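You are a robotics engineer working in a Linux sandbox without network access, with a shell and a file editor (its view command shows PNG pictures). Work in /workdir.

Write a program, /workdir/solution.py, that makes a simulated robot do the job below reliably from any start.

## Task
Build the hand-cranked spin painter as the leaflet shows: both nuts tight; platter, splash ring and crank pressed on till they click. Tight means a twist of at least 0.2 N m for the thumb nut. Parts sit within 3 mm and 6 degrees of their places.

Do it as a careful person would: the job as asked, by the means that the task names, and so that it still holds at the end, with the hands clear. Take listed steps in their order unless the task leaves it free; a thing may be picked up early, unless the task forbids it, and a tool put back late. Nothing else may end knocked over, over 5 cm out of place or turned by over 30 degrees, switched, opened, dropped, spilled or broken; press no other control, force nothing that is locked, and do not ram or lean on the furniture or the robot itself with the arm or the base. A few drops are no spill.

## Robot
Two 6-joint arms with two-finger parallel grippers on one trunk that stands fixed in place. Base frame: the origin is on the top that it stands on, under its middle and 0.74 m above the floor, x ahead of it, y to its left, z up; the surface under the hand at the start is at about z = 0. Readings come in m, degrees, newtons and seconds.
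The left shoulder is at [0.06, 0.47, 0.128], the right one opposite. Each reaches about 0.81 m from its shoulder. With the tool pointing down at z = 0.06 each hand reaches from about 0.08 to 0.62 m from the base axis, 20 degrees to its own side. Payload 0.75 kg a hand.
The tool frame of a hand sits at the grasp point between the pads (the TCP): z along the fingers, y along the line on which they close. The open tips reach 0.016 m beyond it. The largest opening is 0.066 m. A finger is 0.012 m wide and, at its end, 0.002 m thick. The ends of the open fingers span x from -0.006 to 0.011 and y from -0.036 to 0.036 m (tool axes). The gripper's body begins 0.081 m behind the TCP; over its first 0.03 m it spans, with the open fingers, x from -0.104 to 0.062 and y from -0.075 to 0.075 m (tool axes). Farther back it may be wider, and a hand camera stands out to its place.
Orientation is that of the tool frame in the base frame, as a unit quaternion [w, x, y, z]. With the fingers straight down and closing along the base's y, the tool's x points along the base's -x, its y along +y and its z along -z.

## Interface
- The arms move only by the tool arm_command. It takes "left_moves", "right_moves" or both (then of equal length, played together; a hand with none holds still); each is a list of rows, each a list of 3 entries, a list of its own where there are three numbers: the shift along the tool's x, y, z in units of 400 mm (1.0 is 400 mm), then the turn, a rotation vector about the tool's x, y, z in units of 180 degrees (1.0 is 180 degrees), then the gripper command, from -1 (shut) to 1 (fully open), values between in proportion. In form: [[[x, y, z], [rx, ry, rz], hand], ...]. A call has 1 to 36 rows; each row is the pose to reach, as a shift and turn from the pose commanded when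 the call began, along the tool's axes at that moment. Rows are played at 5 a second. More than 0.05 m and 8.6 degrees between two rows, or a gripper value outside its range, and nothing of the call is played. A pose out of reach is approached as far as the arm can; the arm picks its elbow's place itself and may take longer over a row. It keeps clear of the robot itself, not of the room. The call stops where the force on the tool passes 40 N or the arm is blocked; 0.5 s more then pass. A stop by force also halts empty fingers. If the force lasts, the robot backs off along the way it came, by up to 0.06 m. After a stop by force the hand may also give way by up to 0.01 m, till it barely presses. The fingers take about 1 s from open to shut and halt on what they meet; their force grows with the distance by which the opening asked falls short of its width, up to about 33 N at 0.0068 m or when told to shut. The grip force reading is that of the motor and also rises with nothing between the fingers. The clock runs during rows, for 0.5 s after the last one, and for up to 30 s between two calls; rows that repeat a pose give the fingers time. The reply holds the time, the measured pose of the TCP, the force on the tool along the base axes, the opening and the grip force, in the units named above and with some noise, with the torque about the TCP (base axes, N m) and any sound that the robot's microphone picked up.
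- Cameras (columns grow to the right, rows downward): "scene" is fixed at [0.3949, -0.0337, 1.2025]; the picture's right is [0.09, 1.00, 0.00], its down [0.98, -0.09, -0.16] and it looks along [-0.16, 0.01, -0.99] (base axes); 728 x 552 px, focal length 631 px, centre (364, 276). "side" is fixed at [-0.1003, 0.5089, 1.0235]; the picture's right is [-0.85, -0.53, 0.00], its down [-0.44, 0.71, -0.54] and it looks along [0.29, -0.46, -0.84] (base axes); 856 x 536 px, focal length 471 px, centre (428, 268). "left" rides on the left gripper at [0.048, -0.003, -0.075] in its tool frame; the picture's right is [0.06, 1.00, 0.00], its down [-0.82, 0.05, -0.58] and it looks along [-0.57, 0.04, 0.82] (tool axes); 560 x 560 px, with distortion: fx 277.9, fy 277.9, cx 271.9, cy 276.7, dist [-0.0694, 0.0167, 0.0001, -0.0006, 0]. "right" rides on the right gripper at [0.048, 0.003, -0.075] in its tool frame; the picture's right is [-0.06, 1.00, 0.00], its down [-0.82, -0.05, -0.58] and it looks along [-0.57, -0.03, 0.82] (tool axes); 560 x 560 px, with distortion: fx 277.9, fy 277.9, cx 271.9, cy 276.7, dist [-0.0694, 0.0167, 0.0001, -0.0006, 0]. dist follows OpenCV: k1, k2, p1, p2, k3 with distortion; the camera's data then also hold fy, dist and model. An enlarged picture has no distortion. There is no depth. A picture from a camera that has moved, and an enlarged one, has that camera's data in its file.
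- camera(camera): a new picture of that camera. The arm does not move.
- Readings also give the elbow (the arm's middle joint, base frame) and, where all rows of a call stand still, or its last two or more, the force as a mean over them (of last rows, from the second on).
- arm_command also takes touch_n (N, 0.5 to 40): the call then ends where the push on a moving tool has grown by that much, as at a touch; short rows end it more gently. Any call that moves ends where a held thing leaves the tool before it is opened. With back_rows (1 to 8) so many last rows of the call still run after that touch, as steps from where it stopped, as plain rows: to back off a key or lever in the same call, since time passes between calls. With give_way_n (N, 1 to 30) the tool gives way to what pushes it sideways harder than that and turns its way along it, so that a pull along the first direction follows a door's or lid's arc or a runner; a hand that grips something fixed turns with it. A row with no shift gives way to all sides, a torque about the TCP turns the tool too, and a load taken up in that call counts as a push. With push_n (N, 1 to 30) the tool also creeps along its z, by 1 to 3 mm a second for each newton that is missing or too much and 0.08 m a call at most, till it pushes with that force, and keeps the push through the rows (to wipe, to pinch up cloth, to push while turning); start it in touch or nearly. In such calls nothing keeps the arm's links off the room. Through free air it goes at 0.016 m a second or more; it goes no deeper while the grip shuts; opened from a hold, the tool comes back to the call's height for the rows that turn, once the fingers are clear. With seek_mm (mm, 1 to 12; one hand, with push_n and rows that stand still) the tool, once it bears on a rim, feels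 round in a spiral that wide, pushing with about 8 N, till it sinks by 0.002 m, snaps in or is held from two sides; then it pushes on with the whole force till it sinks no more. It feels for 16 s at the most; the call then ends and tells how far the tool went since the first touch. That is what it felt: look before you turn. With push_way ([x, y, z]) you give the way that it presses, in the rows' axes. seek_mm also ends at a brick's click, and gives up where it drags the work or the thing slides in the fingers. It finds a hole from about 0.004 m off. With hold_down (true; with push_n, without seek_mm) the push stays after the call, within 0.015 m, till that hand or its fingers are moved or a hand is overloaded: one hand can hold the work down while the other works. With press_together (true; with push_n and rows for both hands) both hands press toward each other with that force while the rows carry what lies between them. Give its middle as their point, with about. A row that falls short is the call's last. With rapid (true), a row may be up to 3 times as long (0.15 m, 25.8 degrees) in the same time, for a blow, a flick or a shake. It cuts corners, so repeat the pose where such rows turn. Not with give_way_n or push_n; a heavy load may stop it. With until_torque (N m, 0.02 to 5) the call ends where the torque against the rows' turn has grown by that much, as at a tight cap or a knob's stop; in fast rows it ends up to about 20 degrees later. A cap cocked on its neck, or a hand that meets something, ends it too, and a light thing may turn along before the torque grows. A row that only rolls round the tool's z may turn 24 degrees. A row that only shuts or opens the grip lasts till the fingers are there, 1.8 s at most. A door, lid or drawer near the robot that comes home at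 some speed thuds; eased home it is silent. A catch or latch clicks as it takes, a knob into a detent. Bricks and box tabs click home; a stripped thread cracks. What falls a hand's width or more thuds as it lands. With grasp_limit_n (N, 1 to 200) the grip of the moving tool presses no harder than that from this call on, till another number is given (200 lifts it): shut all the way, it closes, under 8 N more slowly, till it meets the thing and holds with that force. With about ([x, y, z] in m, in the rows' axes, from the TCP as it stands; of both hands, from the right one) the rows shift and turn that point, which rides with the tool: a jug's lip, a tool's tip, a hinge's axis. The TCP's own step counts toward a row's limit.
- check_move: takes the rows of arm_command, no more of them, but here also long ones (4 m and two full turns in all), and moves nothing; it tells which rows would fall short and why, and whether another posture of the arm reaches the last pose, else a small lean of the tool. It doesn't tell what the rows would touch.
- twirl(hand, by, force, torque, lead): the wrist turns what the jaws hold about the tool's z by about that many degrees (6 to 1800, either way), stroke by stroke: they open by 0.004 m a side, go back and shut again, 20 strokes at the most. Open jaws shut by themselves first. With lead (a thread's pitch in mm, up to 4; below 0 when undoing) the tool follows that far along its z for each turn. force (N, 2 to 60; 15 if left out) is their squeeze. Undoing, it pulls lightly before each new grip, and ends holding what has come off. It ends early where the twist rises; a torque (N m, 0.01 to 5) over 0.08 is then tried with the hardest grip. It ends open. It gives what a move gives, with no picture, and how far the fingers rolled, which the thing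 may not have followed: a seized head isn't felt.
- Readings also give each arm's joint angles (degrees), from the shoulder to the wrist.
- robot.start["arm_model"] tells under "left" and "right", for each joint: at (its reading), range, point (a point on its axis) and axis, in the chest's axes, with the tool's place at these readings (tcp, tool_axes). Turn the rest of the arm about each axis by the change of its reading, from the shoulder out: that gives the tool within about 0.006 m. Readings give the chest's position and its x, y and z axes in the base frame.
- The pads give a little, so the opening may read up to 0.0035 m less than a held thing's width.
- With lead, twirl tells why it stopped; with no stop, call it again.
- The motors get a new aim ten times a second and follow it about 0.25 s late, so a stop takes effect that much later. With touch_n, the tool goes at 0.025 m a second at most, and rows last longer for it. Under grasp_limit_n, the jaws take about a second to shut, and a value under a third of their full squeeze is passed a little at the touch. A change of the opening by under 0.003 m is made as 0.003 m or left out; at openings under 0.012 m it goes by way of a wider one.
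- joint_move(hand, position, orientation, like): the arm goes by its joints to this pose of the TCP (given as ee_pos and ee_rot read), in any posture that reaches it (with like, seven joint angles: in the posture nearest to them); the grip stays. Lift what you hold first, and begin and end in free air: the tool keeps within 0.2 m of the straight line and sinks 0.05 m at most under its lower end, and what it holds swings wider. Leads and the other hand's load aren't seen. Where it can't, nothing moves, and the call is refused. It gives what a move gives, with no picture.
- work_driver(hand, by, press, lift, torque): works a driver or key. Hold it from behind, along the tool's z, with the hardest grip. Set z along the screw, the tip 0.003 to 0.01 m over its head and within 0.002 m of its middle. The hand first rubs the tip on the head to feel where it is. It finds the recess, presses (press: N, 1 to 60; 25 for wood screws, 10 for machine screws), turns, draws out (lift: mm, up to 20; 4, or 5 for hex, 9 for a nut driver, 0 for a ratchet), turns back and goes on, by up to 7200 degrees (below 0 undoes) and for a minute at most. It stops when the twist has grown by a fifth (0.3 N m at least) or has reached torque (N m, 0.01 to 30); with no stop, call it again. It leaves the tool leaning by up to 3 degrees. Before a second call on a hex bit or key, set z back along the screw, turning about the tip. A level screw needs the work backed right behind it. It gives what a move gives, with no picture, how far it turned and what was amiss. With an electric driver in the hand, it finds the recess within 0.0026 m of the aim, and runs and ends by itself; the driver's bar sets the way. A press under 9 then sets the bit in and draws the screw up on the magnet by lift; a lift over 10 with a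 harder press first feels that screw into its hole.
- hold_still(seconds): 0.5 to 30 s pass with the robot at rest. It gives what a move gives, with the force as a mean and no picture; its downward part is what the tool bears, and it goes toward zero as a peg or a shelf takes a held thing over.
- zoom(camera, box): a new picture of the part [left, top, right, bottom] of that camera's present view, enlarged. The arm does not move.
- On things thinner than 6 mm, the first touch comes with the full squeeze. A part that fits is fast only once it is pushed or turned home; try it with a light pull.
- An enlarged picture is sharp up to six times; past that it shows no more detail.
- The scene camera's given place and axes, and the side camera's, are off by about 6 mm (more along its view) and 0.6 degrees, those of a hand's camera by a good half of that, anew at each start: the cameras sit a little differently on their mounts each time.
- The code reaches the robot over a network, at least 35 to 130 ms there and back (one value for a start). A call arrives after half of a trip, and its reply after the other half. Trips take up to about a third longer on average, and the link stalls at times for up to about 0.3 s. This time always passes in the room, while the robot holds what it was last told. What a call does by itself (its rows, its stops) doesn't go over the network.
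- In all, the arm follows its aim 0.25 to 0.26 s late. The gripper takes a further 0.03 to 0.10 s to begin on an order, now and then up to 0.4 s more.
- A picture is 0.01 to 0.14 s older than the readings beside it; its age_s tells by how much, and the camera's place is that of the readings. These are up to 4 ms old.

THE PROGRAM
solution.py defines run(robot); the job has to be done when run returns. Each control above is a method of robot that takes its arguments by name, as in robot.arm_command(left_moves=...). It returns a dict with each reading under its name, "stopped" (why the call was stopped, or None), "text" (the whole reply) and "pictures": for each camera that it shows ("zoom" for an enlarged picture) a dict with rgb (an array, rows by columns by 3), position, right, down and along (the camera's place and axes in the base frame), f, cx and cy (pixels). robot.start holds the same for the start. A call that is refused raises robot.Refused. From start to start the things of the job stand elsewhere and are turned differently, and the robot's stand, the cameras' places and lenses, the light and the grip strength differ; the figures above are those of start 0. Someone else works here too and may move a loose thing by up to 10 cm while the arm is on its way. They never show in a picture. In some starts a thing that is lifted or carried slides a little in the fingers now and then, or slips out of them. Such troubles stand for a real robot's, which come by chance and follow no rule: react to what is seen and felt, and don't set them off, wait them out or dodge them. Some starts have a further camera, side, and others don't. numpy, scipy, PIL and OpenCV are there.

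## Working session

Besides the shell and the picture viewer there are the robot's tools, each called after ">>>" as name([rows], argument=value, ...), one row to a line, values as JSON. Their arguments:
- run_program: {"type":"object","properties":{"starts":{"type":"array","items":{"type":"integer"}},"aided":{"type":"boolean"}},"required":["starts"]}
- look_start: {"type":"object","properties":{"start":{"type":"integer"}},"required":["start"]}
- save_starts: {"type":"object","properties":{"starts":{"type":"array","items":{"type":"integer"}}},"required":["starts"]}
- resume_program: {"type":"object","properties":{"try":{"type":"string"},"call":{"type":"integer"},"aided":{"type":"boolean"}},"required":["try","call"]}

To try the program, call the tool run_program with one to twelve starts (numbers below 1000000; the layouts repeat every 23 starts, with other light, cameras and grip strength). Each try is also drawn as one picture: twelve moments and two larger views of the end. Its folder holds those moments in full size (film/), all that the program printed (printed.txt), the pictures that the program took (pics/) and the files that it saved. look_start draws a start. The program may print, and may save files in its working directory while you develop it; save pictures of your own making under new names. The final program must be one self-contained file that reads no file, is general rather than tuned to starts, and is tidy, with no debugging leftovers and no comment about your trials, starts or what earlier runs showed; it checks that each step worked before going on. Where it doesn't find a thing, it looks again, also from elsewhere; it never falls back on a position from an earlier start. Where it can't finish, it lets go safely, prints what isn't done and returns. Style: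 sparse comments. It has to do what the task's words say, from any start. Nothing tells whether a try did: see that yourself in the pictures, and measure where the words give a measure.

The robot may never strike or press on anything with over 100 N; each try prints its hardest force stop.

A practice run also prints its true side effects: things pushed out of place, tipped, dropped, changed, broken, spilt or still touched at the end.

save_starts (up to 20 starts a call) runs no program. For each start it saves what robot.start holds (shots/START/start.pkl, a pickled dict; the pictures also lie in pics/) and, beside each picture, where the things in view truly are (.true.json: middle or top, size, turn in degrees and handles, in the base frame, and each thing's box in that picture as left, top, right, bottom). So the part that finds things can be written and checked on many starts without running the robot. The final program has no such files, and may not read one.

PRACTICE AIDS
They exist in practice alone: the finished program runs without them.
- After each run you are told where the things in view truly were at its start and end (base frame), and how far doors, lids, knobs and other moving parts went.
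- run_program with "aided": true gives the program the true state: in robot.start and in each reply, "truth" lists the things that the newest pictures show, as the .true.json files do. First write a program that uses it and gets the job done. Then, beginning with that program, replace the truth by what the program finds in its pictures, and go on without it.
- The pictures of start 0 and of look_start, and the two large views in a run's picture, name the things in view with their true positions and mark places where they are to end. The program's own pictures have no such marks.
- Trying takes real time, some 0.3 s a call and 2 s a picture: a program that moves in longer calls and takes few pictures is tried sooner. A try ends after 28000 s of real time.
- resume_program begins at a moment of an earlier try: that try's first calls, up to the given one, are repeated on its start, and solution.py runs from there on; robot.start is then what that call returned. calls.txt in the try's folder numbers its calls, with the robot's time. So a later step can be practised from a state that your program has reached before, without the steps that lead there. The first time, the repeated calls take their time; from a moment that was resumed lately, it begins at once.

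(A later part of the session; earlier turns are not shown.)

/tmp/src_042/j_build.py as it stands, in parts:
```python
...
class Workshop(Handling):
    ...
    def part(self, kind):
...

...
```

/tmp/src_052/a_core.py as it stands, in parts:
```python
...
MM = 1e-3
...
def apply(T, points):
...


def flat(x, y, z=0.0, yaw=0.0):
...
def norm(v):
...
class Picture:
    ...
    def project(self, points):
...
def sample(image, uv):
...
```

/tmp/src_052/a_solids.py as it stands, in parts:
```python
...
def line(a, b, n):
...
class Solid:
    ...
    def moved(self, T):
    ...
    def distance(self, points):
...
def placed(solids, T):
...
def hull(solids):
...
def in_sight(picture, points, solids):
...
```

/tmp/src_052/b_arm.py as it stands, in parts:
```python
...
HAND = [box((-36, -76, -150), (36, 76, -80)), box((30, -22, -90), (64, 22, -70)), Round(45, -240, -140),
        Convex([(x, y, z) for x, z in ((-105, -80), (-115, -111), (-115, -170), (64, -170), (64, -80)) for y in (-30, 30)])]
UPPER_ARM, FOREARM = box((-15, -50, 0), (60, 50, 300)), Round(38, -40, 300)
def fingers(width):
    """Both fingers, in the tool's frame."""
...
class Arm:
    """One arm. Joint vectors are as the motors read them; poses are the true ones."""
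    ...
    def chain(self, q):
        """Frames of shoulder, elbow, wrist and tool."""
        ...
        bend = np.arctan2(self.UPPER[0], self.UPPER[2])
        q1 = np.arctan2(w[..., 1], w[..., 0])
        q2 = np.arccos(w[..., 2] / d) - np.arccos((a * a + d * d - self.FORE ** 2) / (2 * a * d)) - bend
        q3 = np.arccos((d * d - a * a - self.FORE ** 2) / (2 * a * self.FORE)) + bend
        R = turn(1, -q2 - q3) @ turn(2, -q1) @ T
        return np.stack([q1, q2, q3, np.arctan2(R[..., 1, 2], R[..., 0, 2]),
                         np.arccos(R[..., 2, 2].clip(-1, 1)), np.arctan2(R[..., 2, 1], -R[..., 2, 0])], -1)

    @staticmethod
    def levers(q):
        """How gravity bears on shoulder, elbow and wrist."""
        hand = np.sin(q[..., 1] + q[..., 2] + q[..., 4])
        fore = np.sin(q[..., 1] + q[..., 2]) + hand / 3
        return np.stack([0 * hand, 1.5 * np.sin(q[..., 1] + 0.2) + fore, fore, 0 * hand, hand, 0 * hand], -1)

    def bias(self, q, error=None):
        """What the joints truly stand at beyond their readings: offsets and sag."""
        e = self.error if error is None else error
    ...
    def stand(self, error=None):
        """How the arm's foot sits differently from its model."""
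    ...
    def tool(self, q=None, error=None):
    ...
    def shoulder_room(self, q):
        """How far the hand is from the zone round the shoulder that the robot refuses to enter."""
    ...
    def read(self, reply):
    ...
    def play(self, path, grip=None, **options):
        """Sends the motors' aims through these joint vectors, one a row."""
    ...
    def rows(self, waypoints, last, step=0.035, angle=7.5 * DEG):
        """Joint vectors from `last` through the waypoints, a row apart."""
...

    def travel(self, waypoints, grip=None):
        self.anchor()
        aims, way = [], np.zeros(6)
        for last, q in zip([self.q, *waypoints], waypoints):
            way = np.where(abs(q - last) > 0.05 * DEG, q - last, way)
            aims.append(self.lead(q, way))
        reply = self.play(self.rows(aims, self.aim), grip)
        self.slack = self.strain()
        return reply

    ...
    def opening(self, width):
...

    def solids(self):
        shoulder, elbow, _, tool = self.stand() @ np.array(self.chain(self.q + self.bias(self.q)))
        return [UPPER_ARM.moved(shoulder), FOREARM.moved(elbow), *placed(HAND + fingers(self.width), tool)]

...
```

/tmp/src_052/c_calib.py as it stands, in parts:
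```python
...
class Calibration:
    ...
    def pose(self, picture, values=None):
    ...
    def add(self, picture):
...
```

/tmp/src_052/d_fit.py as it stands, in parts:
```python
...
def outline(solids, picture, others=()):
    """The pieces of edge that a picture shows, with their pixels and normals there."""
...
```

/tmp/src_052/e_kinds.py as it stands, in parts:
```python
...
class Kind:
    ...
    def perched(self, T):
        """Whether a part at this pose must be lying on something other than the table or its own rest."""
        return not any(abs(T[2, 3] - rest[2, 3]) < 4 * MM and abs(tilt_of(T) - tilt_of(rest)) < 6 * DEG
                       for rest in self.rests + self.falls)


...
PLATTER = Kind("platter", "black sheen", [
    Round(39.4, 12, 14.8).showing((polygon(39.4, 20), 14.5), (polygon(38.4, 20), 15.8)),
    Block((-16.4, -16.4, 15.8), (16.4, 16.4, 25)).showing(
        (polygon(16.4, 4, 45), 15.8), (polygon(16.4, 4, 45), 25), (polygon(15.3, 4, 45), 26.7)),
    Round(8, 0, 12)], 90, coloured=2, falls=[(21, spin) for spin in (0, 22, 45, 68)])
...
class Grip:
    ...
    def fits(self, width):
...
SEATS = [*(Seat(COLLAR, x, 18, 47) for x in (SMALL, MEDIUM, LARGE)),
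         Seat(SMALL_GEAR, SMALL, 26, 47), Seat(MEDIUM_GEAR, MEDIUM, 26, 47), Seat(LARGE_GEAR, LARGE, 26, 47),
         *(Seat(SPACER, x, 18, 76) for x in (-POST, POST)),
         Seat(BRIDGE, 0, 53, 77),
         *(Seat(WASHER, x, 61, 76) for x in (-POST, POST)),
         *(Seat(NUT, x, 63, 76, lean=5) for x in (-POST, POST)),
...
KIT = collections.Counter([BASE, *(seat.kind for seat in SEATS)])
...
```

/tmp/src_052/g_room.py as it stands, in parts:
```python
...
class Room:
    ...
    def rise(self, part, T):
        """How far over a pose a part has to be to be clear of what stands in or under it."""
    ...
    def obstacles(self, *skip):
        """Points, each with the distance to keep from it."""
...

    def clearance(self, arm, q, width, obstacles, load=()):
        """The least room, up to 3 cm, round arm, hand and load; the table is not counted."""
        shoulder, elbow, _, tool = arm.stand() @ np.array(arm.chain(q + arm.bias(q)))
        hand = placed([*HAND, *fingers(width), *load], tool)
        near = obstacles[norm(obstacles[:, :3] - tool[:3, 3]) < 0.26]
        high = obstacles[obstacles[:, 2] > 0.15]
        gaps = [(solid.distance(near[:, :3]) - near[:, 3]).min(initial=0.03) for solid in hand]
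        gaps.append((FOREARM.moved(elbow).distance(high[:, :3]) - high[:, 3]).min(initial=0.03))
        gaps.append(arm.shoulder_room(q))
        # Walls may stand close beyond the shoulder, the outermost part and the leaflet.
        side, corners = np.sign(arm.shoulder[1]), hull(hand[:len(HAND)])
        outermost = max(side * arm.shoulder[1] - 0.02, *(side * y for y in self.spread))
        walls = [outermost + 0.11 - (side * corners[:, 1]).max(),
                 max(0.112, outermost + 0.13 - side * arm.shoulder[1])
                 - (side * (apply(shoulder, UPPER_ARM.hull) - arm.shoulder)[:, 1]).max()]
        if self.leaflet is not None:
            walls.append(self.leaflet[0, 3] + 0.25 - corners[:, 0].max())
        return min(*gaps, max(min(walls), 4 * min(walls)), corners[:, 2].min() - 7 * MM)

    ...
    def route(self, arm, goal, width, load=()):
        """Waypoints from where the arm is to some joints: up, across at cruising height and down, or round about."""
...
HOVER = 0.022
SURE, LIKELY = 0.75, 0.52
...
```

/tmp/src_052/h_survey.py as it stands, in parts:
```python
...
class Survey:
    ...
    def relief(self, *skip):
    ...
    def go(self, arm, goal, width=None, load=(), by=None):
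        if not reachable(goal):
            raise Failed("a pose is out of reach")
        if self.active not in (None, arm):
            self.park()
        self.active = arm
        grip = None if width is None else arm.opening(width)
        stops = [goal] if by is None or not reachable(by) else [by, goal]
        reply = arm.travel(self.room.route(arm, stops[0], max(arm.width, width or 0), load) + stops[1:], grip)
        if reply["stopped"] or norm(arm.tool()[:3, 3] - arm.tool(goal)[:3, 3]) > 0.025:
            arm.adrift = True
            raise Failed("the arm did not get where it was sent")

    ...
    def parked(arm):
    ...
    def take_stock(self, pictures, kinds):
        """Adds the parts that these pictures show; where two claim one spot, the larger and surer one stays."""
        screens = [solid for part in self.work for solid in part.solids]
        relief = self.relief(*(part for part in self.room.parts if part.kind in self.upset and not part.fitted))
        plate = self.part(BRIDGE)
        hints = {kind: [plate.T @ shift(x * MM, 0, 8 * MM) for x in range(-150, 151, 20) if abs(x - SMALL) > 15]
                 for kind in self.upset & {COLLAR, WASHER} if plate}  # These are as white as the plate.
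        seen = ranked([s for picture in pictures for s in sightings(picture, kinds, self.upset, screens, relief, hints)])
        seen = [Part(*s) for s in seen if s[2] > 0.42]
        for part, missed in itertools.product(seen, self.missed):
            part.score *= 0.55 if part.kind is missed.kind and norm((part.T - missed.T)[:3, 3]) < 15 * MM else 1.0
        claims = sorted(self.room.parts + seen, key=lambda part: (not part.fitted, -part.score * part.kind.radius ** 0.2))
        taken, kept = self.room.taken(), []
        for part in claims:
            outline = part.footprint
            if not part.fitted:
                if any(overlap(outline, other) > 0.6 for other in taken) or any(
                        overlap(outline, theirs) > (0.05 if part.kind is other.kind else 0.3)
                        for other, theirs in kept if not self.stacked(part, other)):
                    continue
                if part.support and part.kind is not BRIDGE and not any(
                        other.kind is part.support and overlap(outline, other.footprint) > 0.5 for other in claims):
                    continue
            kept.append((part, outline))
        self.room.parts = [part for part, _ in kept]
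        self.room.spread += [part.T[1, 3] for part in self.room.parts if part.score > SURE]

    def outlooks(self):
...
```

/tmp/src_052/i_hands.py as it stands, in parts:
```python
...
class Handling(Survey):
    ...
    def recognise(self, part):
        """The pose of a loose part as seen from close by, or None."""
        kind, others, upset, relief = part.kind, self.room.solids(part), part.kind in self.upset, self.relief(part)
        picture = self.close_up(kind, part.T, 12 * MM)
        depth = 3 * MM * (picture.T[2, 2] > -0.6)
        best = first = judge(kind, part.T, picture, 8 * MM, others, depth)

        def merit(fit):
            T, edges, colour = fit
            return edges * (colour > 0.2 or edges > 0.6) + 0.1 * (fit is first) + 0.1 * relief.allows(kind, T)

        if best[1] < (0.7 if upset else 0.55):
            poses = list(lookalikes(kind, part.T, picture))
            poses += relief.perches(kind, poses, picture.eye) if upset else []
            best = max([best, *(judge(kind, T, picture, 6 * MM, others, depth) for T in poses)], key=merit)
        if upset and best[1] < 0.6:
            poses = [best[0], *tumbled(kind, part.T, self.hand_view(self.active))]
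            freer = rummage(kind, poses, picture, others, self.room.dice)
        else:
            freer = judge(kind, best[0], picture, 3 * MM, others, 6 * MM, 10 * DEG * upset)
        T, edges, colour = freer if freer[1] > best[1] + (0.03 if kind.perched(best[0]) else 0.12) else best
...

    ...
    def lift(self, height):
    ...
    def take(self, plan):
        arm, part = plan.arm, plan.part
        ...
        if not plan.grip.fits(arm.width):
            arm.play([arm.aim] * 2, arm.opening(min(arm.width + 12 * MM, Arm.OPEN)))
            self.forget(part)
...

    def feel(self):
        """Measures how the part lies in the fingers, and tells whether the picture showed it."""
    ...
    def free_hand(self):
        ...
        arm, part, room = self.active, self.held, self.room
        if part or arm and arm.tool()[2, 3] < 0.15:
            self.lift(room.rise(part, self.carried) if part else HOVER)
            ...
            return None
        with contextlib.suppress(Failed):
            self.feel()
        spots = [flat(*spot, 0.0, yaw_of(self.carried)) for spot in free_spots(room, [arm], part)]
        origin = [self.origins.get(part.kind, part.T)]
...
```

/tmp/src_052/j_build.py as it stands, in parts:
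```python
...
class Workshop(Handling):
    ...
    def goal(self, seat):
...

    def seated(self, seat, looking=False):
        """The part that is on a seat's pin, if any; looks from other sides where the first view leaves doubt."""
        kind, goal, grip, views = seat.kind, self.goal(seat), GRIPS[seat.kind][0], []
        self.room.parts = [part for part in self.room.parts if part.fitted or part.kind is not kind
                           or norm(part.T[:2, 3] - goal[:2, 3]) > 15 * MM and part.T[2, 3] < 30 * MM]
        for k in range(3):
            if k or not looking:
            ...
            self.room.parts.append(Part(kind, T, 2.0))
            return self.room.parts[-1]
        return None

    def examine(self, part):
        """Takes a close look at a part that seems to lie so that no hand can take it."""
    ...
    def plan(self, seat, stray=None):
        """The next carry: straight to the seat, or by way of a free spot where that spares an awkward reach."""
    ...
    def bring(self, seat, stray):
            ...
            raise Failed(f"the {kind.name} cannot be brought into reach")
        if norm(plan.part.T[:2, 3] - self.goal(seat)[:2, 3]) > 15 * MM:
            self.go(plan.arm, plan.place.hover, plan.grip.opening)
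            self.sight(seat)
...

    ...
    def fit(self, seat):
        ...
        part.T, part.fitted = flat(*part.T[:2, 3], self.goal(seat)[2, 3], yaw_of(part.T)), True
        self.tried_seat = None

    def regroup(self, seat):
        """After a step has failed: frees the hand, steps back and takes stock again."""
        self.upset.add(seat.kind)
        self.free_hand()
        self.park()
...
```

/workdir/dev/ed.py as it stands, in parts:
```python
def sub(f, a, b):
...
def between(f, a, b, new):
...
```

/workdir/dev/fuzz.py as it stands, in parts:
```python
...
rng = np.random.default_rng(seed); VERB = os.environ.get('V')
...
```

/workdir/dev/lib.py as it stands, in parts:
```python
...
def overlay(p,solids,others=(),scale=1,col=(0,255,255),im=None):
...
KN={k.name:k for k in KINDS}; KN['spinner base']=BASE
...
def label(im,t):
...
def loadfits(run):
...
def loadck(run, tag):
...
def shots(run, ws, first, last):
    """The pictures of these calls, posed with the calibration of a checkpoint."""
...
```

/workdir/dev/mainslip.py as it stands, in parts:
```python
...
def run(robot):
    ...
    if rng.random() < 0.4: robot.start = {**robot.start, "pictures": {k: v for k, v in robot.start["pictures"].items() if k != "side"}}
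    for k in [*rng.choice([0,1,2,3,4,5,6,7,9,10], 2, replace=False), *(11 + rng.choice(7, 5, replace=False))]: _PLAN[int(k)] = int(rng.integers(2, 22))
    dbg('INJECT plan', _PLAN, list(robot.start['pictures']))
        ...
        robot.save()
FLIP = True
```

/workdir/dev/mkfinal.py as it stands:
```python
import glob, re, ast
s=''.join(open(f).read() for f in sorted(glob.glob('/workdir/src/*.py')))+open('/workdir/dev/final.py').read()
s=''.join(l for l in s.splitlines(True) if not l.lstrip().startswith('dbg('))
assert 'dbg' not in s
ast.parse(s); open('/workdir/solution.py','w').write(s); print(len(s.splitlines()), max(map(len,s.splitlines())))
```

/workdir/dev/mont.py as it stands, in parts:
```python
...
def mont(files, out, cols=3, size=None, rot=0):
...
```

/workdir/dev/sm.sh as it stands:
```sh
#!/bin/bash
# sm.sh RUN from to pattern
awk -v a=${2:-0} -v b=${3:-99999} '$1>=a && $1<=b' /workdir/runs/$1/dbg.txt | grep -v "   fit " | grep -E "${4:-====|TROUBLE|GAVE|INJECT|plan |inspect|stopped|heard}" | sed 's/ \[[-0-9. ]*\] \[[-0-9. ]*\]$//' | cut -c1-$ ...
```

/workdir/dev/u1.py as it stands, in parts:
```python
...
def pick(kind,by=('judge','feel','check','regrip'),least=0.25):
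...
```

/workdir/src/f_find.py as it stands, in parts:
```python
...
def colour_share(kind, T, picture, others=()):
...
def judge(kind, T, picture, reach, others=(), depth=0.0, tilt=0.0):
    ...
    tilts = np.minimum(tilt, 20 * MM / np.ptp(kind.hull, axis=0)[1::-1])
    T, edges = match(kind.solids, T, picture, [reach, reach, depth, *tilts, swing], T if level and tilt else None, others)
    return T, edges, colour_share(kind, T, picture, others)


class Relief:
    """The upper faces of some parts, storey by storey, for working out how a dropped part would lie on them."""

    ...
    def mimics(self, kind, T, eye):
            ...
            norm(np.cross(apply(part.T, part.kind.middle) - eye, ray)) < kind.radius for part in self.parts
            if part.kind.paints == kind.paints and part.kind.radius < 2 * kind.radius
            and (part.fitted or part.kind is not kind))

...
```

View /workdir/v/f.png

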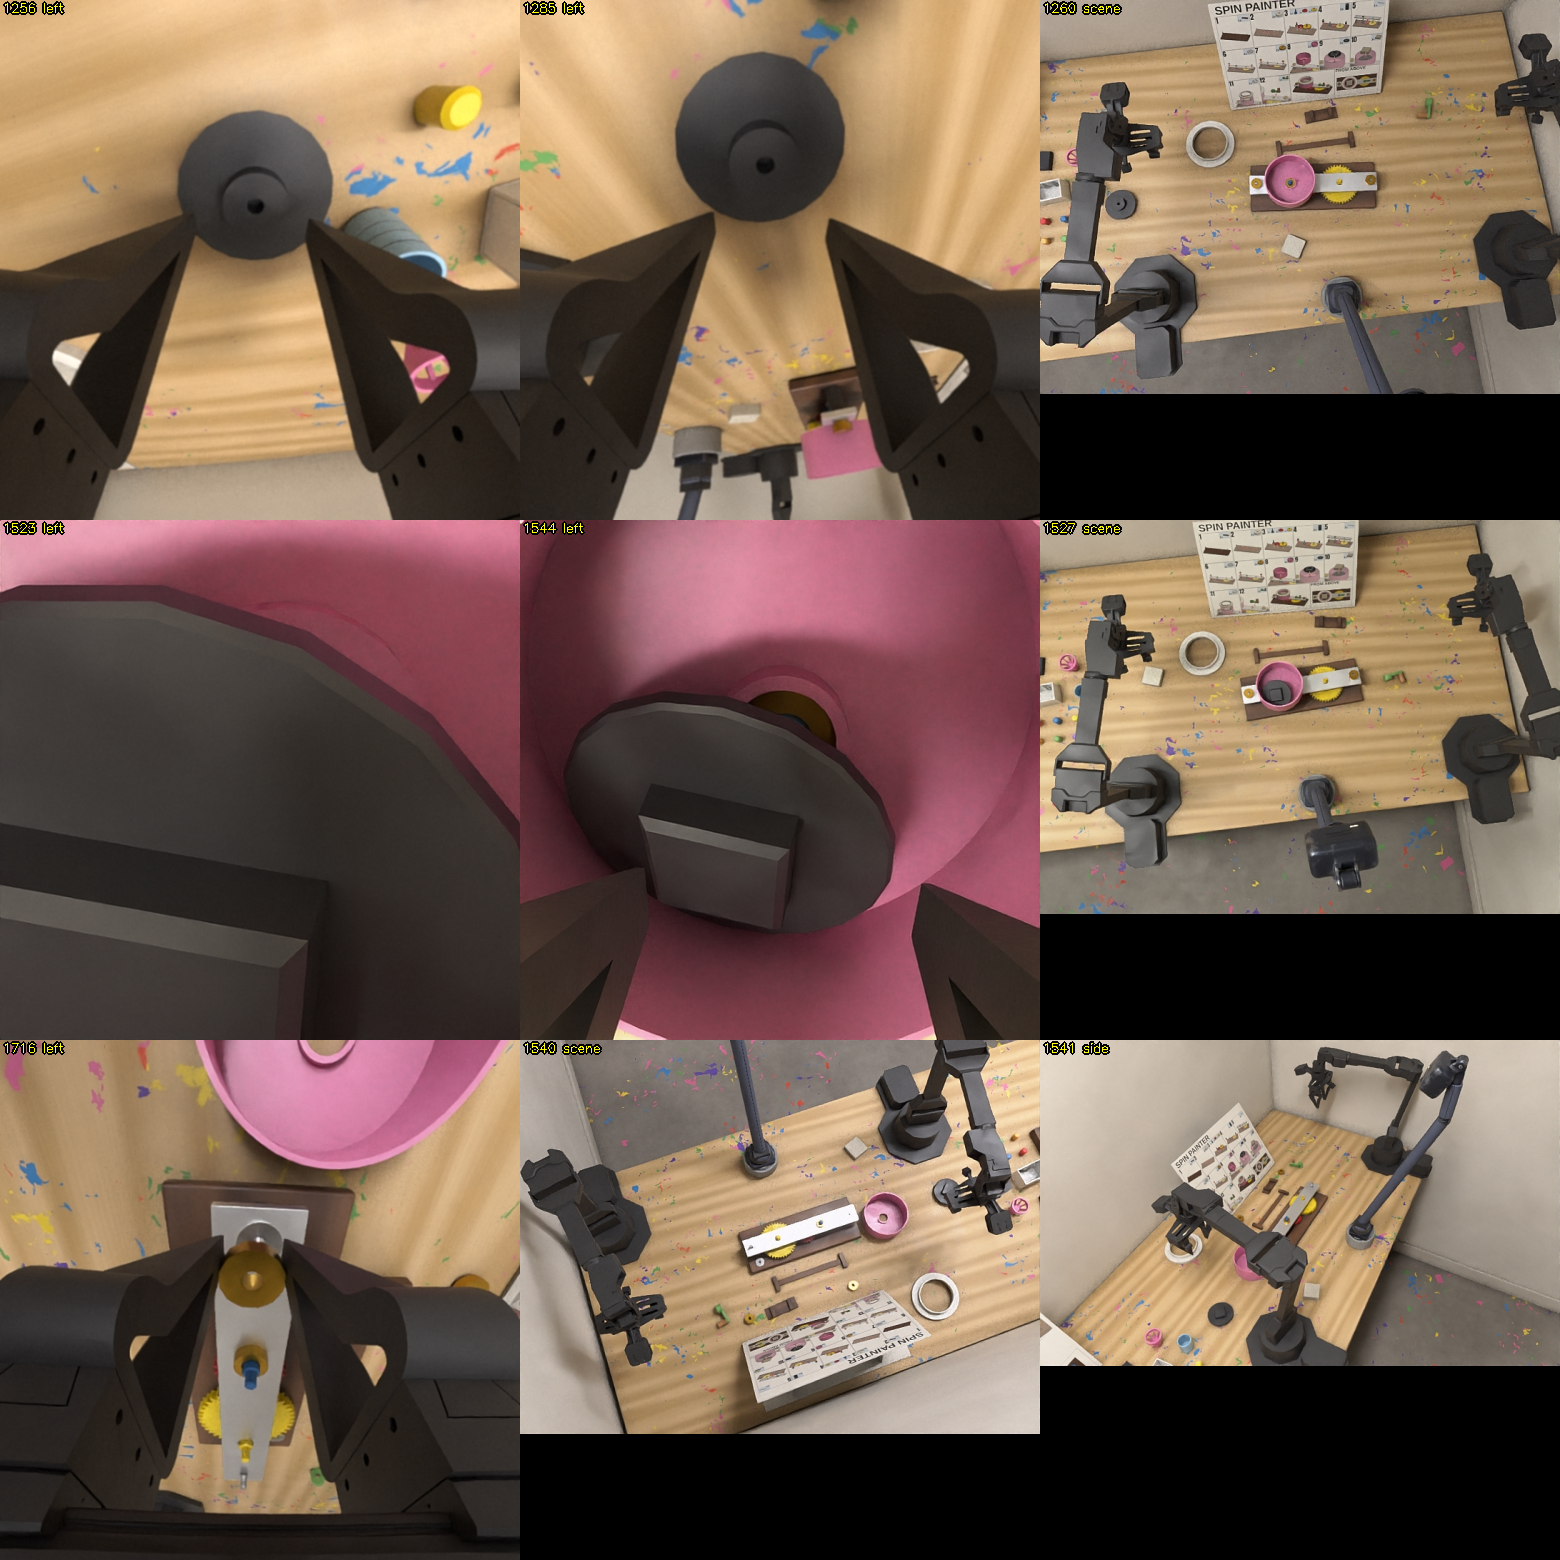

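```bash
cd /workdir/dev; export PYTHONPATH=.:$PYTHONPATH; cat > /tmp/p.py <<'E'
from ed import *
sub('e_kinds.py','abs(T[2, 3] - rest[2, 3]) < 4 * MM and','abs(T[2, 3] - rest[2, 3]) < 3 * MM and')
sub('f_find.py','''part.kind.paints == kind.paints and part.kind.radius < 2 * kind.radius
''','''part.kind.paints == kind.paints and 0.5 < part.kind.radius / kind.radius < 2
''')
sub('f_find.py','''T if level and tilt else None, others)
    return T, edges, colour_share(kind, T, picture, others)
''','''T if level and tilt else None, others)
    if len(others):
        shown, whole = (len(outline(placed(kind.solids, T), picture, covers)[0]) for covers in (others, ()))
        edges *= min(1.0, 2.5 * shown / (whole + 1))
    return T, edges, colour_share(kind, T, picture, others)
''')
sub('i_hands.py','''        kind, others, upset, relief = part.kind, self.room.solids(part), part.kind in self.upset, self.relief(part)
''','''        kind, upset, relief = part.kind, part.kind in self.upset, self.relief(part)
        others = [solid for other in relief.parts for solid in other.solids]
''')
between('i_hands.py','''        if part or arm and arm.tool()[2, 3] < 0.15:''','''        with contextlib.suppress(Failed):
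            self.feel()
        spots''','''        rise = room.rise(part, self.carried) if part else HOVER
        if part and self.grip.fits(arm.width):
            self.lift(rise)
        if not (part and self.grip.fits(arm.width)):
            self.held = None
            if arm and arm.tool()[2, 3] < 0.15:
                if arm.grip == -1:
                    arm.play([arm.aim] * 2, arm.opening(arm.width + 12 * MM))
                self.lift(rise)
            return None
''')
sub('i_hands.py','arm.opening(min(arm.width + 12 * MM, Arm.OPEN))','arm.opening(arm.width + 12 * MM)')
sub('j_build.py','''        self.tried_seat = None

    def regroup''','''        self.tried_seat = None
        spare = [other for other in self.room.parts if other.kind is kind and not other.fitted]
        complete = sum(other.kind is kind for other in self.work) == KIT[kind]
        self.room.parts = [other for other in self.room.parts if not (other in spare and (complete or other.perched))]

    def regroup''')
sub('j_build.py','''        if norm(plan.part.T[:2, 3] - self.goal(seat)[:2, 3]) > 15 * MM:
''','''        if norm(plan.part.T[:2, 3] - self.goal(seat)[:2, 3]) > 15 * MM + kind.radius * plan.part.perched:
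''')
E
python /tmp/p.py; cat s5.py
```

```text
"""Replays close-up recognition: the hand view is the picture of that call, the wide view the last whole one or the close-up."""
import sys; sys.path.insert(0,'/workdir/dev')
from lib import *
CASES={'a':('051_start76','3',SMALL_GEAR,[584,687,790]),'b':('051_start78','3',SMALL_GEAR,[424,525,726]),'c':('051_start79','2',COLLAR,[207,230,262,305,328]),
 'd':('049_start47','14',PLATTER,[1507,1510]),'e':('051_start72','8',BRIDGE,[572])}
ims=[]
for c in sys.argv[1]:
    run,ck,kind,calls=CASES[c]; ws=loadck(run,ck); ws.upset.add(kind); ws.missed=[]; fits=loadfits(run)
    ws.room.parts=[p for p in ws.room.parts if p.fitted or p.kind is not kind]
    for call in calls:
        f=[f for f in fits if f['picture'].call==call][0]; p=f['picture']; t=time.time()
        part=Part(kind,f['T'] if c!='d' else flat(0.289,0.097,0.073)); ws.room.parts.append(part); ws.close_up=ws.hand_view=lambda *a:p
        try: ws.inspect(part)
        except Failed as e: print('   ',e,'%.0f s'%(time.time()-t))
        if part in ws.room.parts: ws.room.parts.remove(part)
        sc=300/p.rgb.shape[1]; ims.append(label(overlay(p,part.solids,(),sc,im=cv2.resize(p.rgb,None,fx=sc,fy=sc)),str(call)))
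    del fits
mont(ims,'/workdir/v/f.png',5)
```

```bash
cd /workdir/dev; export PYTHONPATH=.:$PYTHONPATH; cat > /tmp/e1.py <<'E'
import sys
exec(open('/workdir/dev/lib.py').read())
def find_edge(pictures, leaflet):
    spots = np.mgrid[0.1:leaflet[0, 3] + 0.19:0.01, -0.9:-0.55:0.002, 0:1][..., 0].transpose(1, 2, 0)
    steps = []
    for picture in pictures:
        tones = sample(picture.tones, picture.project(spots))
        seen = in_sight(picture, spots.reshape(-1, 3), picture.blinds).reshape(spots.shape[:2])
        steps.append(np.where(seen[:, 4:] & seen[:, :-4], norm(tones[:, 4:] - tones[:, :-4]), np.nan))
    clear = [np.percentile(line[line > 0], 35) * min(1, (line > 0).sum() / 40) if (line > 0).any() else 0 for line in np.concatenate(steps).T]
    return spots[0, 2:-2, 1], np.array(clear)
res={}
for d in sorted(glob.glob('/workdir/runs/04[5-9]_*')+glob.glob('/workdir/runs/05*')):
    if not glob.glob(d+'/ck_0_*') or not os.path.exists(d+'/log.pkl'): continue
    r=d.split('/')[-1]; ws=loadck(r,'0'); ps=[p for p in shots(r,ws,1,20) if p.source in ws.fixed]
    ys,c=find_edge(ps,ws.room.leaflet); k=c.argmax(); second=c[abs(ys-ys[k])>0.014]; y2=ys[abs(ys-ys[k])>0.014][second.argmax()]
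    res.setdefault(int(r.split('start')[1])%23,[]).append('%.0f(%.2f/%.2f@%.0f)'%(ys[k]*1e3,c[k],second.max(),y2*1e3))
    if len(res[int(r.split('start')[1])%23])==1: res[int(r.split('start')[1])%23].insert(0,'out %.0f'%(min(ws.room.spread)*1e3))
for k in sorted(res): print(k,*res[k])
E
python /tmp/e1.py
```

```text
Traceback (most recent call last):
  File "/tmp/e1.py", line 15, in <module>
    r=d.split('/')[-1]; ws=loadck(r,'0'); ps=[p for p in shots(r,ws,1,20) if p.source in ws.fixed]
                                                         ~~~~~^^^^^^^^^^^
  File "<string>", line 101, in shots
StopIteration
```

```bash
cd /workdir/dev; export PYTHONPATH=.:$PYTHONPATH; python - <<'E'
s=open('/tmp/e1.py').read()
s=s.replace("    r=d.split('/')[-1]; ws=loadck(r,'0'); ps=[p for p in shots(r,ws,1,20) if p.source in ws.fixed]\n","""    r=d.split('/')[-1]; ws=loadck(r,'0')
    try: ps=[p for p in shots(r,ws,1,20) if p.source in ws.fixed]
    except (StopIteration,IndexError): continue
""")
open('/tmp/e1.py','w').write(s)
E
python /tmp/e1.py; df -h /workdir | tail -1
```

```text
0 out -436 -586(0.27/0.08@-600) -588(0.20/0.08@-602) -584(0.15/0.10@-598) -580(0.18/0.11@-594)
1 out -475 -580(0.17/0.09@-594) -556(0.02/0.01@-570) -584(0.15/0.08@-598) -582(0.89/0.30@-596)
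2 out -422 -576(0.20/0.12@-590) -582(0.34/0.03@-556) -582(0.46/0.24@-596)
3 out -428 -582(0.18/0.10@-596) -580(0.19/0.14@-594) -580(0.20/0.12@-594)
4 out -480 -586(0.20/0.12@-600) -586(0.16/0.06@-600) -586(0.15/0.08@-600)
5 out -573 -696(1.52/0.64@-680) -684(1.55/0.45@-700)
6 out -470 -592(0.14/0.05@-578) -580(0.47/0.38@-594) -586(0.12/0.06@-600) -580(0.96/0.31@-594)
7 out -571 -596(0.17/0.10@-572) -782(1.41/0.64@-796)
8 out -404 -582(0.26/0.16@-596) -578(0.19/0.11@-592)
9 out -543 -678(0.06/0.05@-660) -698(0.04/0.02@-558) -694(0.05/0.02@-560)
10 out -417 -578(0.68/0.35@-592) -588(0.15/0.06@-574) -584(0.12/0.06@-598)
11 out -478 -598(1.37/0.77@-584) -584(0.22/0.17@-598) -588(1.79/0.57@-602)
/dev/vda        252G   11G   71G  14% /
```

```bash
cd /workdir/dev; export PYTHONPATH=.:$PYTHONPATH; cat > /tmp/p.py <<'E'
from ed import *
between('g_room.py','''    def clearance(self''','''    @staticmethod
    def via''','''    def wall_room(self, arm, shoulder, corners):
        """How far arm and hand keep from the walls that may stand beyond the shoulder, the outermost part and the leaflet."""
        side = np.sign(arm.shoulder[1])
        outermost = max(side * arm.shoulder[1] - 0.02, *(side * y for y in self.spread))
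        return min(outermost + 0.11 - (side * corners[:, 1]).max(),
                   max(0.582, outermost + 0.13) - (side * apply(shoulder, UPPER_ARM.hull)[:, 1]).max(),
                   1.0 if self.leaflet is None else self.leaflet[0, 3] + 0.205 - corners[:, 0].max())

    def pace(self, arm, q):
        """How far a row may take the tool on its way to these joints: less near a wall."""
        shoulder, _, _, tool = arm.frames(q)
        return 0.035 if self.wall_room(arm, shoulder, hull(placed(HAND, tool))) > 0.025 else 0.014

    def clearance(self, arm, q, width, obstacles, load=()):
        """The least room, up to 3 cm, round arm, hand and load; the table is not counted."""
        shoulder, elbow, _, tool = arm.frames(q)
        hand = placed([*HAND, *fingers(width), *load], tool)
        near = obstacles[norm(obstacles[:, :3] - tool[:3, 3]) < 0.26]
        high = obstacles[obstacles[:, 2] > 0.15]
        gaps = [(solid.distance(near[:, :3]) - near[:, 3]).min(initial=0.03) for solid in hand]
        gaps.append((FOREARM.moved(elbow).distance(high[:, :3]) - high[:, 3]).min(initial=0.03))
        corners = hull(hand[:len(HAND)])
        wall = self.wall_room(arm, shoulder, corners)
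        return min(*gaps, arm.shoulder_room(q), max(wall, 4 * wall), corners[:, 2].min() - 7 * MM)

''')
sub('g_room.py','max(0.582, outermost + 0.13) - (side','max(side * arm.shoulder[1] + 0.112, outermost + 0.13) - (side')
sub('g_room.py','''        return min(outermost + 0.11 - (side * corners[:, 1]).max(),
                   max(side * arm.shoulder[1] + 0.112, outermost + 0.13) - (side * apply(shoulder, UPPER_ARM.hull)[:, 1]).max(),
''','''        return min(outermost + 0.11 - (side * corners[:, 1]).max(),
                   outermost + 0.132 - (side * apply(shoulder, UPPER_ARM.hull)[:, 1]).max(),
''')
sub('b_arm.py','''    def solids(self):
        shoulder, elbow, _, tool = self.stand() @ np.array(self.chain(self.q + self.bias(self.q)))
''','''    def frames(self, q):
        return self.stand() @ np.array(self.chain(q + self.bias(q)))

    def solids(self):
        shoulder, elbow, _, tool = self.frames(self.q)
''')
sub('b_arm.py','def travel(self, waypoints, grip=None):','def travel(self, waypoints, grip=None, step=0.035):')
sub('b_arm.py','self.play(self.rows(aims, self.aim), grip)','self.play(self.rows(aims, self.aim, step), grip)')
sub('h_survey.py','''        reply = arm.travel(self.room.route(arm, stops[0], max(arm.width, width or 0), load) + stops[1:], grip)
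''','''        way = self.room.route(arm, stops[0], max(arm.width, width or 0), load)
        reply = arm.travel(way + stops[1:], grip, self.room.pace(arm, goal))
''')
sub('h_survey.py','''        self.room.spread += [part.T[1, 3] for part in self.room.parts if part.score > SURE]
''','''        inwards = 0.075 if self.work else 0.0  # Parts are laid out well clear of the walls, but may be moved nearer.
        self.room.spread += [part.T[1, 3] - np.sign(part.T[1, 3]) * inwards for part in self.room.parts if part.score > SURE]
''')
E
python /tmp/p.py; cat z2.py
```

```text
exec(open('/workdir/dev/lib.py').read())
def dbg(*a): pass
run=sys.argv[1]; rng=np.random.default_rng(1)
for k in map(int,sys.argv[2:]):
  seat=SEATS[k]; kind=seat.kind
  for fi,fall in enumerate(kind.falls):
    outs=[]; t=time.time()
    for n in range(6):
        ws=loadck(run,str(k)); ws.search=lambda *a:None; room=ws.room
        loose=[p for p in room.parts if p.kind is kind and not p.fitted]; part=max(loose,key=lambda p:p.score)
        room.parts=[p for p in room.parts if p is part or p not in loose]
        xy=part.T[:2,3]+rng.normal(size=2)*0.005
        probe=Part(kind,fall)
        if probe.support is BASE: xy=apply(ws.part(BASE).T,[rng.uniform(-0.12,0.12),rng.choice([-1,1])*0.045,0])[:2]
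        elif kind is WASHER:
            rest=max([p for p in room.parts if p.kind is WASHER_REST],key=lambda p:p.score)
            xy=apply(rest.T,[0,0 if probe.support else 0.035,0])[:2]
        part.T=flat(*xy,0,rng.uniform(0,6.283))@fall; res=[]
        for _ in range(4):
            room.tried=[]
            try: p=ws.plan(seat)
            except Failed as e: res.append('FAIL'); break
            res.append('%.0f+%.0f'%(p.pick.cost,p.place.cost))
            if p.seat: break
            p.part.T=p.goal
        outs.append('>'.join(res))
    print(kind.name,fi,outs,'%.0fs'%(time.time()-t),flush=True)
```

```bash
cd /workdir/dev; export PYTHONPATH=.:$PYTHONPATH; cat > z5.py <<'E'
"""plans for parts that were moved close to the walls"""
exec(open('/workdir/dev/lib.py').read())
def dbg(*a): pass
run=sys.argv[1]; rng=np.random.default_rng(1)
for k in map(int,sys.argv[2:]):
    seat=SEATS[k]; kind=seat.kind; outs=[]; t=time.time()
    for n in range(6):
        ws=loadck(run,str(k)); ws.search=lambda *a:None; ws.examine=lambda p:None; room=ws.room; L=room.leaflet[0,3]; m=max(0.045,kind.radius+0.02)
        loose=[p for p in room.parts if p.kind is kind and not p.fitted]; part=max(loose,key=lambda p:p.score)
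        xy=[(L+0.21-m,-0.3),(L+0.21-m,-0.45),(L+0.21-m,0.33),(0.25,-0.585+m),(0.4,-0.585+m),(0.55,-0.585+m)][n]
        room.parts=[p for p in room.parts if p is part or p not in loose and norm(p.T[:2,3]-xy)>0.08+p.kind.radius*0.3]
        part.T=flat(*xy,0,rng.uniform(0,6.283))@kind.rests[0]; res=[]; room.spread.append(xy[1]-np.sign(xy[1])*0.075)
        for _ in range(4):
            room.tried=[]
            try: p=ws.plan(seat)
            except Failed as e: res.append('FAIL'); break
            a=p.arm; a.q=ws.parked(a)
            try: room.route(a,p.pick.hover,p.grip.opening)
            except Failed: res.append('NOROUTE')
            res.append('%.0f+%.0f%s'%(p.pick.cost,p.place.cost,'s'*(room.pace(a,p.pick.hover)<0.03)))
            if p.seat: break
            p.part.T=p.goal
        outs.append('>'.join(res))
    print(kind.name,outs,'%.0fs'%(time.time()-t),flush=True)
E
python z5.py 052_start80 0 3 5 6 11 > /tmp/a.txt 2>&1 & python z5.py 052_start80 4 13 14 15 17 > /tmp/b.txt 2>&1; wait; cat /tmp/a.txt /tmp/b.txt
```

```text
axle collar ['6+4s', '4+2s', '5+2s', '1+1s', '1+1s', '1+1s'] 1s
small gear ['6+4', '5+2s', '5+4s', '1+1s', '1+1s', '1+1s'] 2s
large gear ['4+2s', '3+2s', '4+2s', '0+0s', '0+0s', '0+0s'] 2s
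long spacer ['6+6', '4+2s>0+0', '6+2s', '1+1s>0+0', '1+1s>0+0', '1+1s>0+0'] 4s
thumb nut ['7+7s>0+1', '4+2s>0+1', '7+8s>0+1', '1+1s>0+1', '1+1s>0+1', '1+1s>0+1'] 7s
medium gear ['6+2s', '3+2s', '5+2s', '1+1s', '1+1s', '1+1s'] 2s
splash tub ['2+2s', '2+2s', '2+2s', '0+1s', '0+1s', '0+1s'] 1s
platter ['3+2s>0+0', '2+1s>0+0', '3+2s>0+0', '1+2s', '1+2s', '0+2s'] 2s
small blank canvas ['FAIL', '7+9s', '5+2s', '1+3s', '1+3s', '1+3s'] 1s
crank ['4+2>14+7>0+0', '2+1s>13+7>0+0', '13+7>1+1', '4+18>1+0', '0+0s>13+7>0+0', '1+1s>13+7>0+0'] 43s
```

```bash
cd /workdir/dev; export PYTHONPATH=.:$PYTHONPATH; cat s4.py; cat > s6.py <<'E'
"""s6.py run ck kindname first last : take_stock on the pictures of these calls"""
import sys
exec(open('/workdir/dev/lib.py').read())
run,ck,name,first,last=sys.argv[1:6]; kind=KN[name]; ws=loadck(run,ck); ws.upset.add(kind)
ws.room.parts=[p for p in ws.room.parts if p.fitted or p.kind is not kind]
ps=[p for p in shots(run,ws,int(first),int(last)) if p.source in ws.fixed]; t=time.time()
_s=sightings; found=[]
def sightings(picture,*a):
    for s in _s(picture,*a):
        found.append((picture,s)); yield s
ws.take_stock(ps,[kind]); print('%.0f s'%(time.time()-t),len(ps),'pictures')
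for p,s in sorted(found,key=lambda f:-f[1][2])[:12]: print(p.call,pose(s[1]),'%.2f'%s[2])
for p in ws.room.parts:
    if p.kind is kind and not p.fitted: print('KEPT',pose(p.T),round(p.score,2))
E
python s6.py 052_start77 14 platter 1461 1480; ../dev/sm.sh 052_start92 780 830 "INJECT|====|find_work"; ls ../runs/052_start92/ck_*
```

```text
import sys; sys.path.insert(0,'/workdir/dev')
from lib import *
CASES={'a':('051_start79','2',133,160,COLLAR),'b':('049_start49','g10',817,985,WASHER),'c':('051_start79','g10',1180,1283,WASHER),'d':('051_start71','1',0,0,COLLAR)}
for c in sys.argv[1]:
    run,ck,a,b,kind=CASES[c]; ws=loadck(run,ck); t=time.time(); ws.upset.add(kind); ws.missed=[]
    ws.room.parts=[p for p in ws.room.parts if p.fitted or p.kind is not kind]
    allp=shots(run,ws,a,b)
    for pics in ([p for p in allp if p.source in ws.fixed][:16 if 'side' in ws.fixed else 11], [p for p in allp if p.source in ws.arms]):
        ws.take_stock(pics,[kind]); print(c,kind.name,len(pics),'%.0f s'%(time.time()-t), pose(ws.part(BRIDGE).T))
        for p in sorted([p for p in ws.room.parts if p.kind is kind and not p.fitted],key=lambda p:-p.score): print('  ',pose(p.T),'%.2f'%p.score,'perched'*p.perched)
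31 s 16 pictures
1472 [278.6 75.8 75.1 | 4.0 tilt 37.2] 0.71
1466 [277.1 69.9 80.1 | 79.5 tilt 41.2] 0.70
1465 [277.2 72.5 74.4 | 82.4 tilt 32.0] 0.65
1466 [243.7 73.9 100.2 | 12.1 tilt 34.4] 0.52
1466 [243.5 72.2 99.6 | 2.7 tilt 31.3] 0.51
1465 [262.3 79.6 90.9 | -0.5 tilt 15.8] 0.50
1466 [0.8 -11.8 2.9 | -179.5 tilt 21.0] 0.49
1465 [-0.7 -5.6 2.9 | -163.9 tilt 21.0] 0.48
1466 [0.6 -12.0 2.9 | -160.5 tilt 21.0] 0.48
1472 [276.1 68.8 75.4 | 60.8 tilt 35.7] 0.45
1467 [15.9 -20.7 2.9 | -167.2 tilt 21.0] 0.44
1466 [1.5 -12.1 2.9 | 154.8 tilt 21.0] 0.44
KEPT [277.2 72.5 74.4 | 82.4 tilt 32.0] 0.98
KEPT [20.2 -58.9 2.9 | 77.5 tilt 21.0] 0.7
KEPT [362.1 424.8 17.8 | 72.4 tilt 4.2] 0.6
 800 find_work (-0.52 -0.32 0.00 | 0.00 0.00 0.07) 0.58 0.58
../runs/052_start92/ck_0_69.pkl
../runs/052_start92/ck_10_658.pkl
../runs/052_start92/ck_11_1518.pkl
../runs/052_start92/ck_12_1739.pkl
../runs/052_start92/ck_13_1764.pkl
../runs/052_start92/ck_1_106.pkl
../runs/052_start92/ck_2_146.pkl
../runs/052_start92/ck_3_183.pkl
../runs/052_start92/ck_4_285.pkl
../runs/052_start92/ck_5_328.pkl
../runs/052_start92/ck_6_365.pkl
../runs/052_start92/ck_7_414.pkl
../runs/052_start92/ck_8_586.pkl
../runs/052_start92/ck_9_626.pkl
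../runs/052_start92/ck_g10_1518.pkl
../runs/052_start92/ck_g11_1739.pkl
../runs/052_start92/ck_g12_1764.pkl
../runs/052_start92/ck_g13_1789.pkl
../runs/052_start92/ck_x_1789.pkl
```

```bash
cd /workdir/dev; export PYTHONPATH=.:$PYTHONPATH; cat > /tmp/p.py <<'E'
from ed import *
sub('j_build.py','''        self.room.parts = [part for part in self.room.parts if part.fitted or part.kind is not kind
                           or norm(part.T[:2, 3] - goal[:2, 3]) > 15 * MM and part.T[2, 3] < 30 * MM]
''','''        near = [part for part in self.room.parts if part.kind is kind and not part.fitted and self.beside(seat, part)]
        self.room.parts = [part for part in self.room.parts if part not in near]
''')
sub('j_build.py','''            return self.room.parts[-1]
        return None
''','''            return self.room.parts[-1]
        self.room.parts += [part for part in near if part.perched and not looking]
        return None
''')
sub('j_build.py','''    def seated(self''','''    def beside(self, seat, part):
        """Whether a loose part is on a seat, or so near that it may hide it."""
        return norm((part.T - self.goal(seat))[:2, 3]) < 15 * MM + part.kind.radius * part.perched

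    def seated(self''')
sub('j_build.py','''        if norm(plan.part.T[:2, 3] - self.goal(seat)[:2, 3]) > 15 * MM + kind.radius * plan.part.perched:
''','''        if not self.beside(seat, plan.part):
''')
E
python /tmp/p.py; cat > /tmp/t.py <<'E'
import sys
exec(open('/workdir/dev/lib.py').read())
run='052_start77'; ws=loadck(run,'14'); kind=PLATTER; ws.upset.add(kind); fits=loadfits(run); ims=[]
ws.room.parts=[p for p in ws.room.parts if p.fitted or p.kind is not kind]; ws.search=lambda *a:None; ws.examine=lambda p:None
T0=flat(0.2772,0.0725,0.0744)
_s=sightings
ps=[p for p in shots(run,ws,1461,1480) if p.source in ws.fixed]; ws.take_stock(ps,[kind]); part=ws.part(kind); T0=part.T.copy()
p=ws.plan(SEATS[14])
for call in (1483,1486,1489,1544):
    p=[f for f in fits if f['picture'].call==call][0]['picture']; t=time.time(); part.T=T0.copy()
    ws.close_up=ws.hand_view=lambda *a:p
    T=ws.recognise(part); print('%.0f s'%(time.time()-t))
    if T is None: continue
    part.T=T
    try: ws.room.tried=[]; ws.plan(SEATS[14])
    except Failed as e: print(e)
    sc=380/p.rgb.shape[1]; ims.append(label(overlay(p,part.solids,(),sc,im=cv2.resize(p.rgb,None,fx=sc,fy=sc)),str(call)))
mont(ims,'/workdir/v/f.png',4)
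E
python /tmp/t.py; python s6.py 052_start92 g10 washer 800 817
```

```text
plan platter [277.2 72.5 74.4 | 82.4 tilt 32.0] relay [110.0 90.0 0.0 | 180.0 tilt 0.0] left 6.1 0.9 5.2 [-65.  26.  78.   5.  83. -64.] [-101.   11.  123.   48.   44.   42.]
inspect platter [272.9 73.6 71.0 | 3.7 tilt 23.4] 0.70 1.00 perched True
21 s
plan platter [272.9 73.6 71.0 | 3.7 tilt 23.4] relay [110.0 90.0 0.0 | -165.0 tilt 0.0] left 5.0 3.3 1.8 [-68.  21.  86.  11.  74. -73.] [-91.   8. 122.  23.  36.  58.]
inspect platter [272.7 73.9 71.0 | 3.6 tilt 23.2] 0.71 0.98 perched True
4 s
plan platter [272.7 73.9 71.0 | 3.6 tilt 23.2] relay [110.0 90.0 0.0 | -165.0 tilt 0.0] left 5.0 3.3 1.8 [-68.  21.  86.  11.  74. -73.] [-91.   8. 122.  23.  36.  58.]
inspect platter [273.0 73.8 70.7 | 89.7 tilt 23.7] 0.70 0.98 perched True
11 s
plan platter [273.0 73.8 70.7 | 89.7 tilt 23.7] relay [110.0 90.0 0.0 | 180.0 tilt 0.0] left 5.6 2.5 3.0 [-63.  22.  83.   2.  77. -67.] [-95.   8. 124.  36.  36.  58.]
inspect platter [273.3 73.9 70.7 | 3.7 tilt 23.6] 0.64 0.92 perched True
28 s
plan platter [273.3 73.9 70.7 | 3.7 tilt 23.6] relay [110.0 90.0 0.0 | -165.0 tilt 0.0] left 5.4 3.6 1.8 [-68.  21.  86.  12.  73. -73.] [-91.   8. 122.  23.  36.  58.]
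4 s 16 pictures
807 [285.3 -101.2 16.5 | 0.0 tilt 1.1] 0.95
800 [285.5 -101.2 16.5 | 0.0 tilt 2.6] 0.63
810 [435.7 119.3 13.0 | 0.0 tilt 0.0] 0.52
810 [434.5 121.9 0.0 | 0.0 tilt 0.0] 0.47
800 [436.0 118.7 13.0 | 0.0 tilt 0.0] 0.41
800 [435.3 121.2 0.0 | 0.0 tilt 0.0] 0.40
807 [248.9 -118.4 61.0 | -90.6 tilt 0.9] 0.33
806 [-31.7 29.9 13.0 | 0.0 tilt 0.0] 0.32
806 [-37.2 31.5 0.0 | 0.0 tilt 0.0] 0.31
800 [242.8 -34.5 60.9 | -90.6 tilt 1.2] 0.26
800 [242.7 -34.2 61.0 | -90.6 tilt 0.4] 0.22
800 [-28.3 29.9 13.0 | 0.0 tilt 0.0] 0.20
KEPT [285.3 -101.2 16.5 | 0.0 tilt 1.1] 1.1
```

View /workdir/v/f.png

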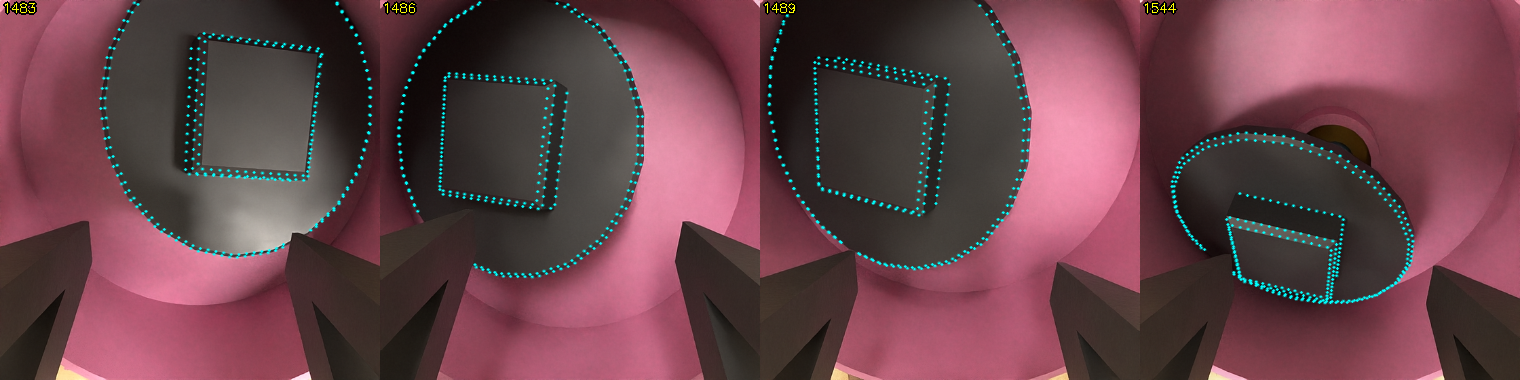

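```bash
cd /workdir/dev; export PYTHONPATH=.:$PYTHONPATH; python mkfinal.py; python names.py; for s in 3 4; do (timeout 280 python fuzz.py 047_start26 0 $s 0.04 2>&1 | grep -v "^seat\|^[a-z ]*: " | cut -c1-150 | sort | uniq -c | sort -rn | head -20) & done; wait
python - <<'E'
s=open('/workdir/dev/mainslip.py').read()
s=s.replace("[*rng.choice([0,1,2,3,4,5,6,7,9,10], 2, replace=False), *(11 + rng.choice(7, 5, replace=False))]","[*rng.choice([0,1,2,3,3,4,5,6,7,9,10], 3, replace=False), *(11 + rng.choice(7, 4, replace=False, p=[.08,.08,.08,.19,.19,.19,.19]))]")
s=s.replace("FLIP = True","FLIP = False")
open('/workdir/dev/mainslip.py','w').write(s)
E
M=mainslip python mk.py; python names.py; cp -r ../src /tmp/src_053
```

```text
2255 127
undefined set()
attrs set()
unused {'run'}
      3 TROUBLE the hand met something on its way down  ['fit', 'bring', 'enter', 'approach']
      2 TROUBLE the thumb nut is not seen on its post  ['fit', 'screw', 'regrip']
      2 TROUBLE the hand met something on its way down  ['fit', 'bring', 'take', 'take', 'approach']
      1 TROUBLE the long spacer has left the fingers  ['fit', 'bring', 'sink', 'feel']
      1 TROUBLE the hand met something on its way down  ['fit', 'screw', 'regrip', 'approach']
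      1 TROUBLE the axle collar has left the fingers  ['fit', 'bring', 'sink', 'feel']
      5 TROUBLE the hand met something on its way down  ['fit', 'bring', 'take', 'take', 'approach']
      5 TROUBLE the hand met something on its way down  ['fit', 'bring', 'enter', 'approach']
      1 TROUBLE there is no clear way for the arm  ['regroup', 'park', 'go', 'route']
      1 TROUBLE there is no clear way for the arm  ['fit', 'bring', 'take', 'take', 'go', 'park', 'go', 'route']
      1 TROUBLE the place of the platter is not seen  ['fit', 'bring', 'sight']
      1 TROUBLE the hand met something on its way down  ['regroup', 'free_hand', 'set_down', 'approach']
undefined set()
attrs set()
unused {'loads', 'persistent_load', 'persistent_id', 'run'}
```

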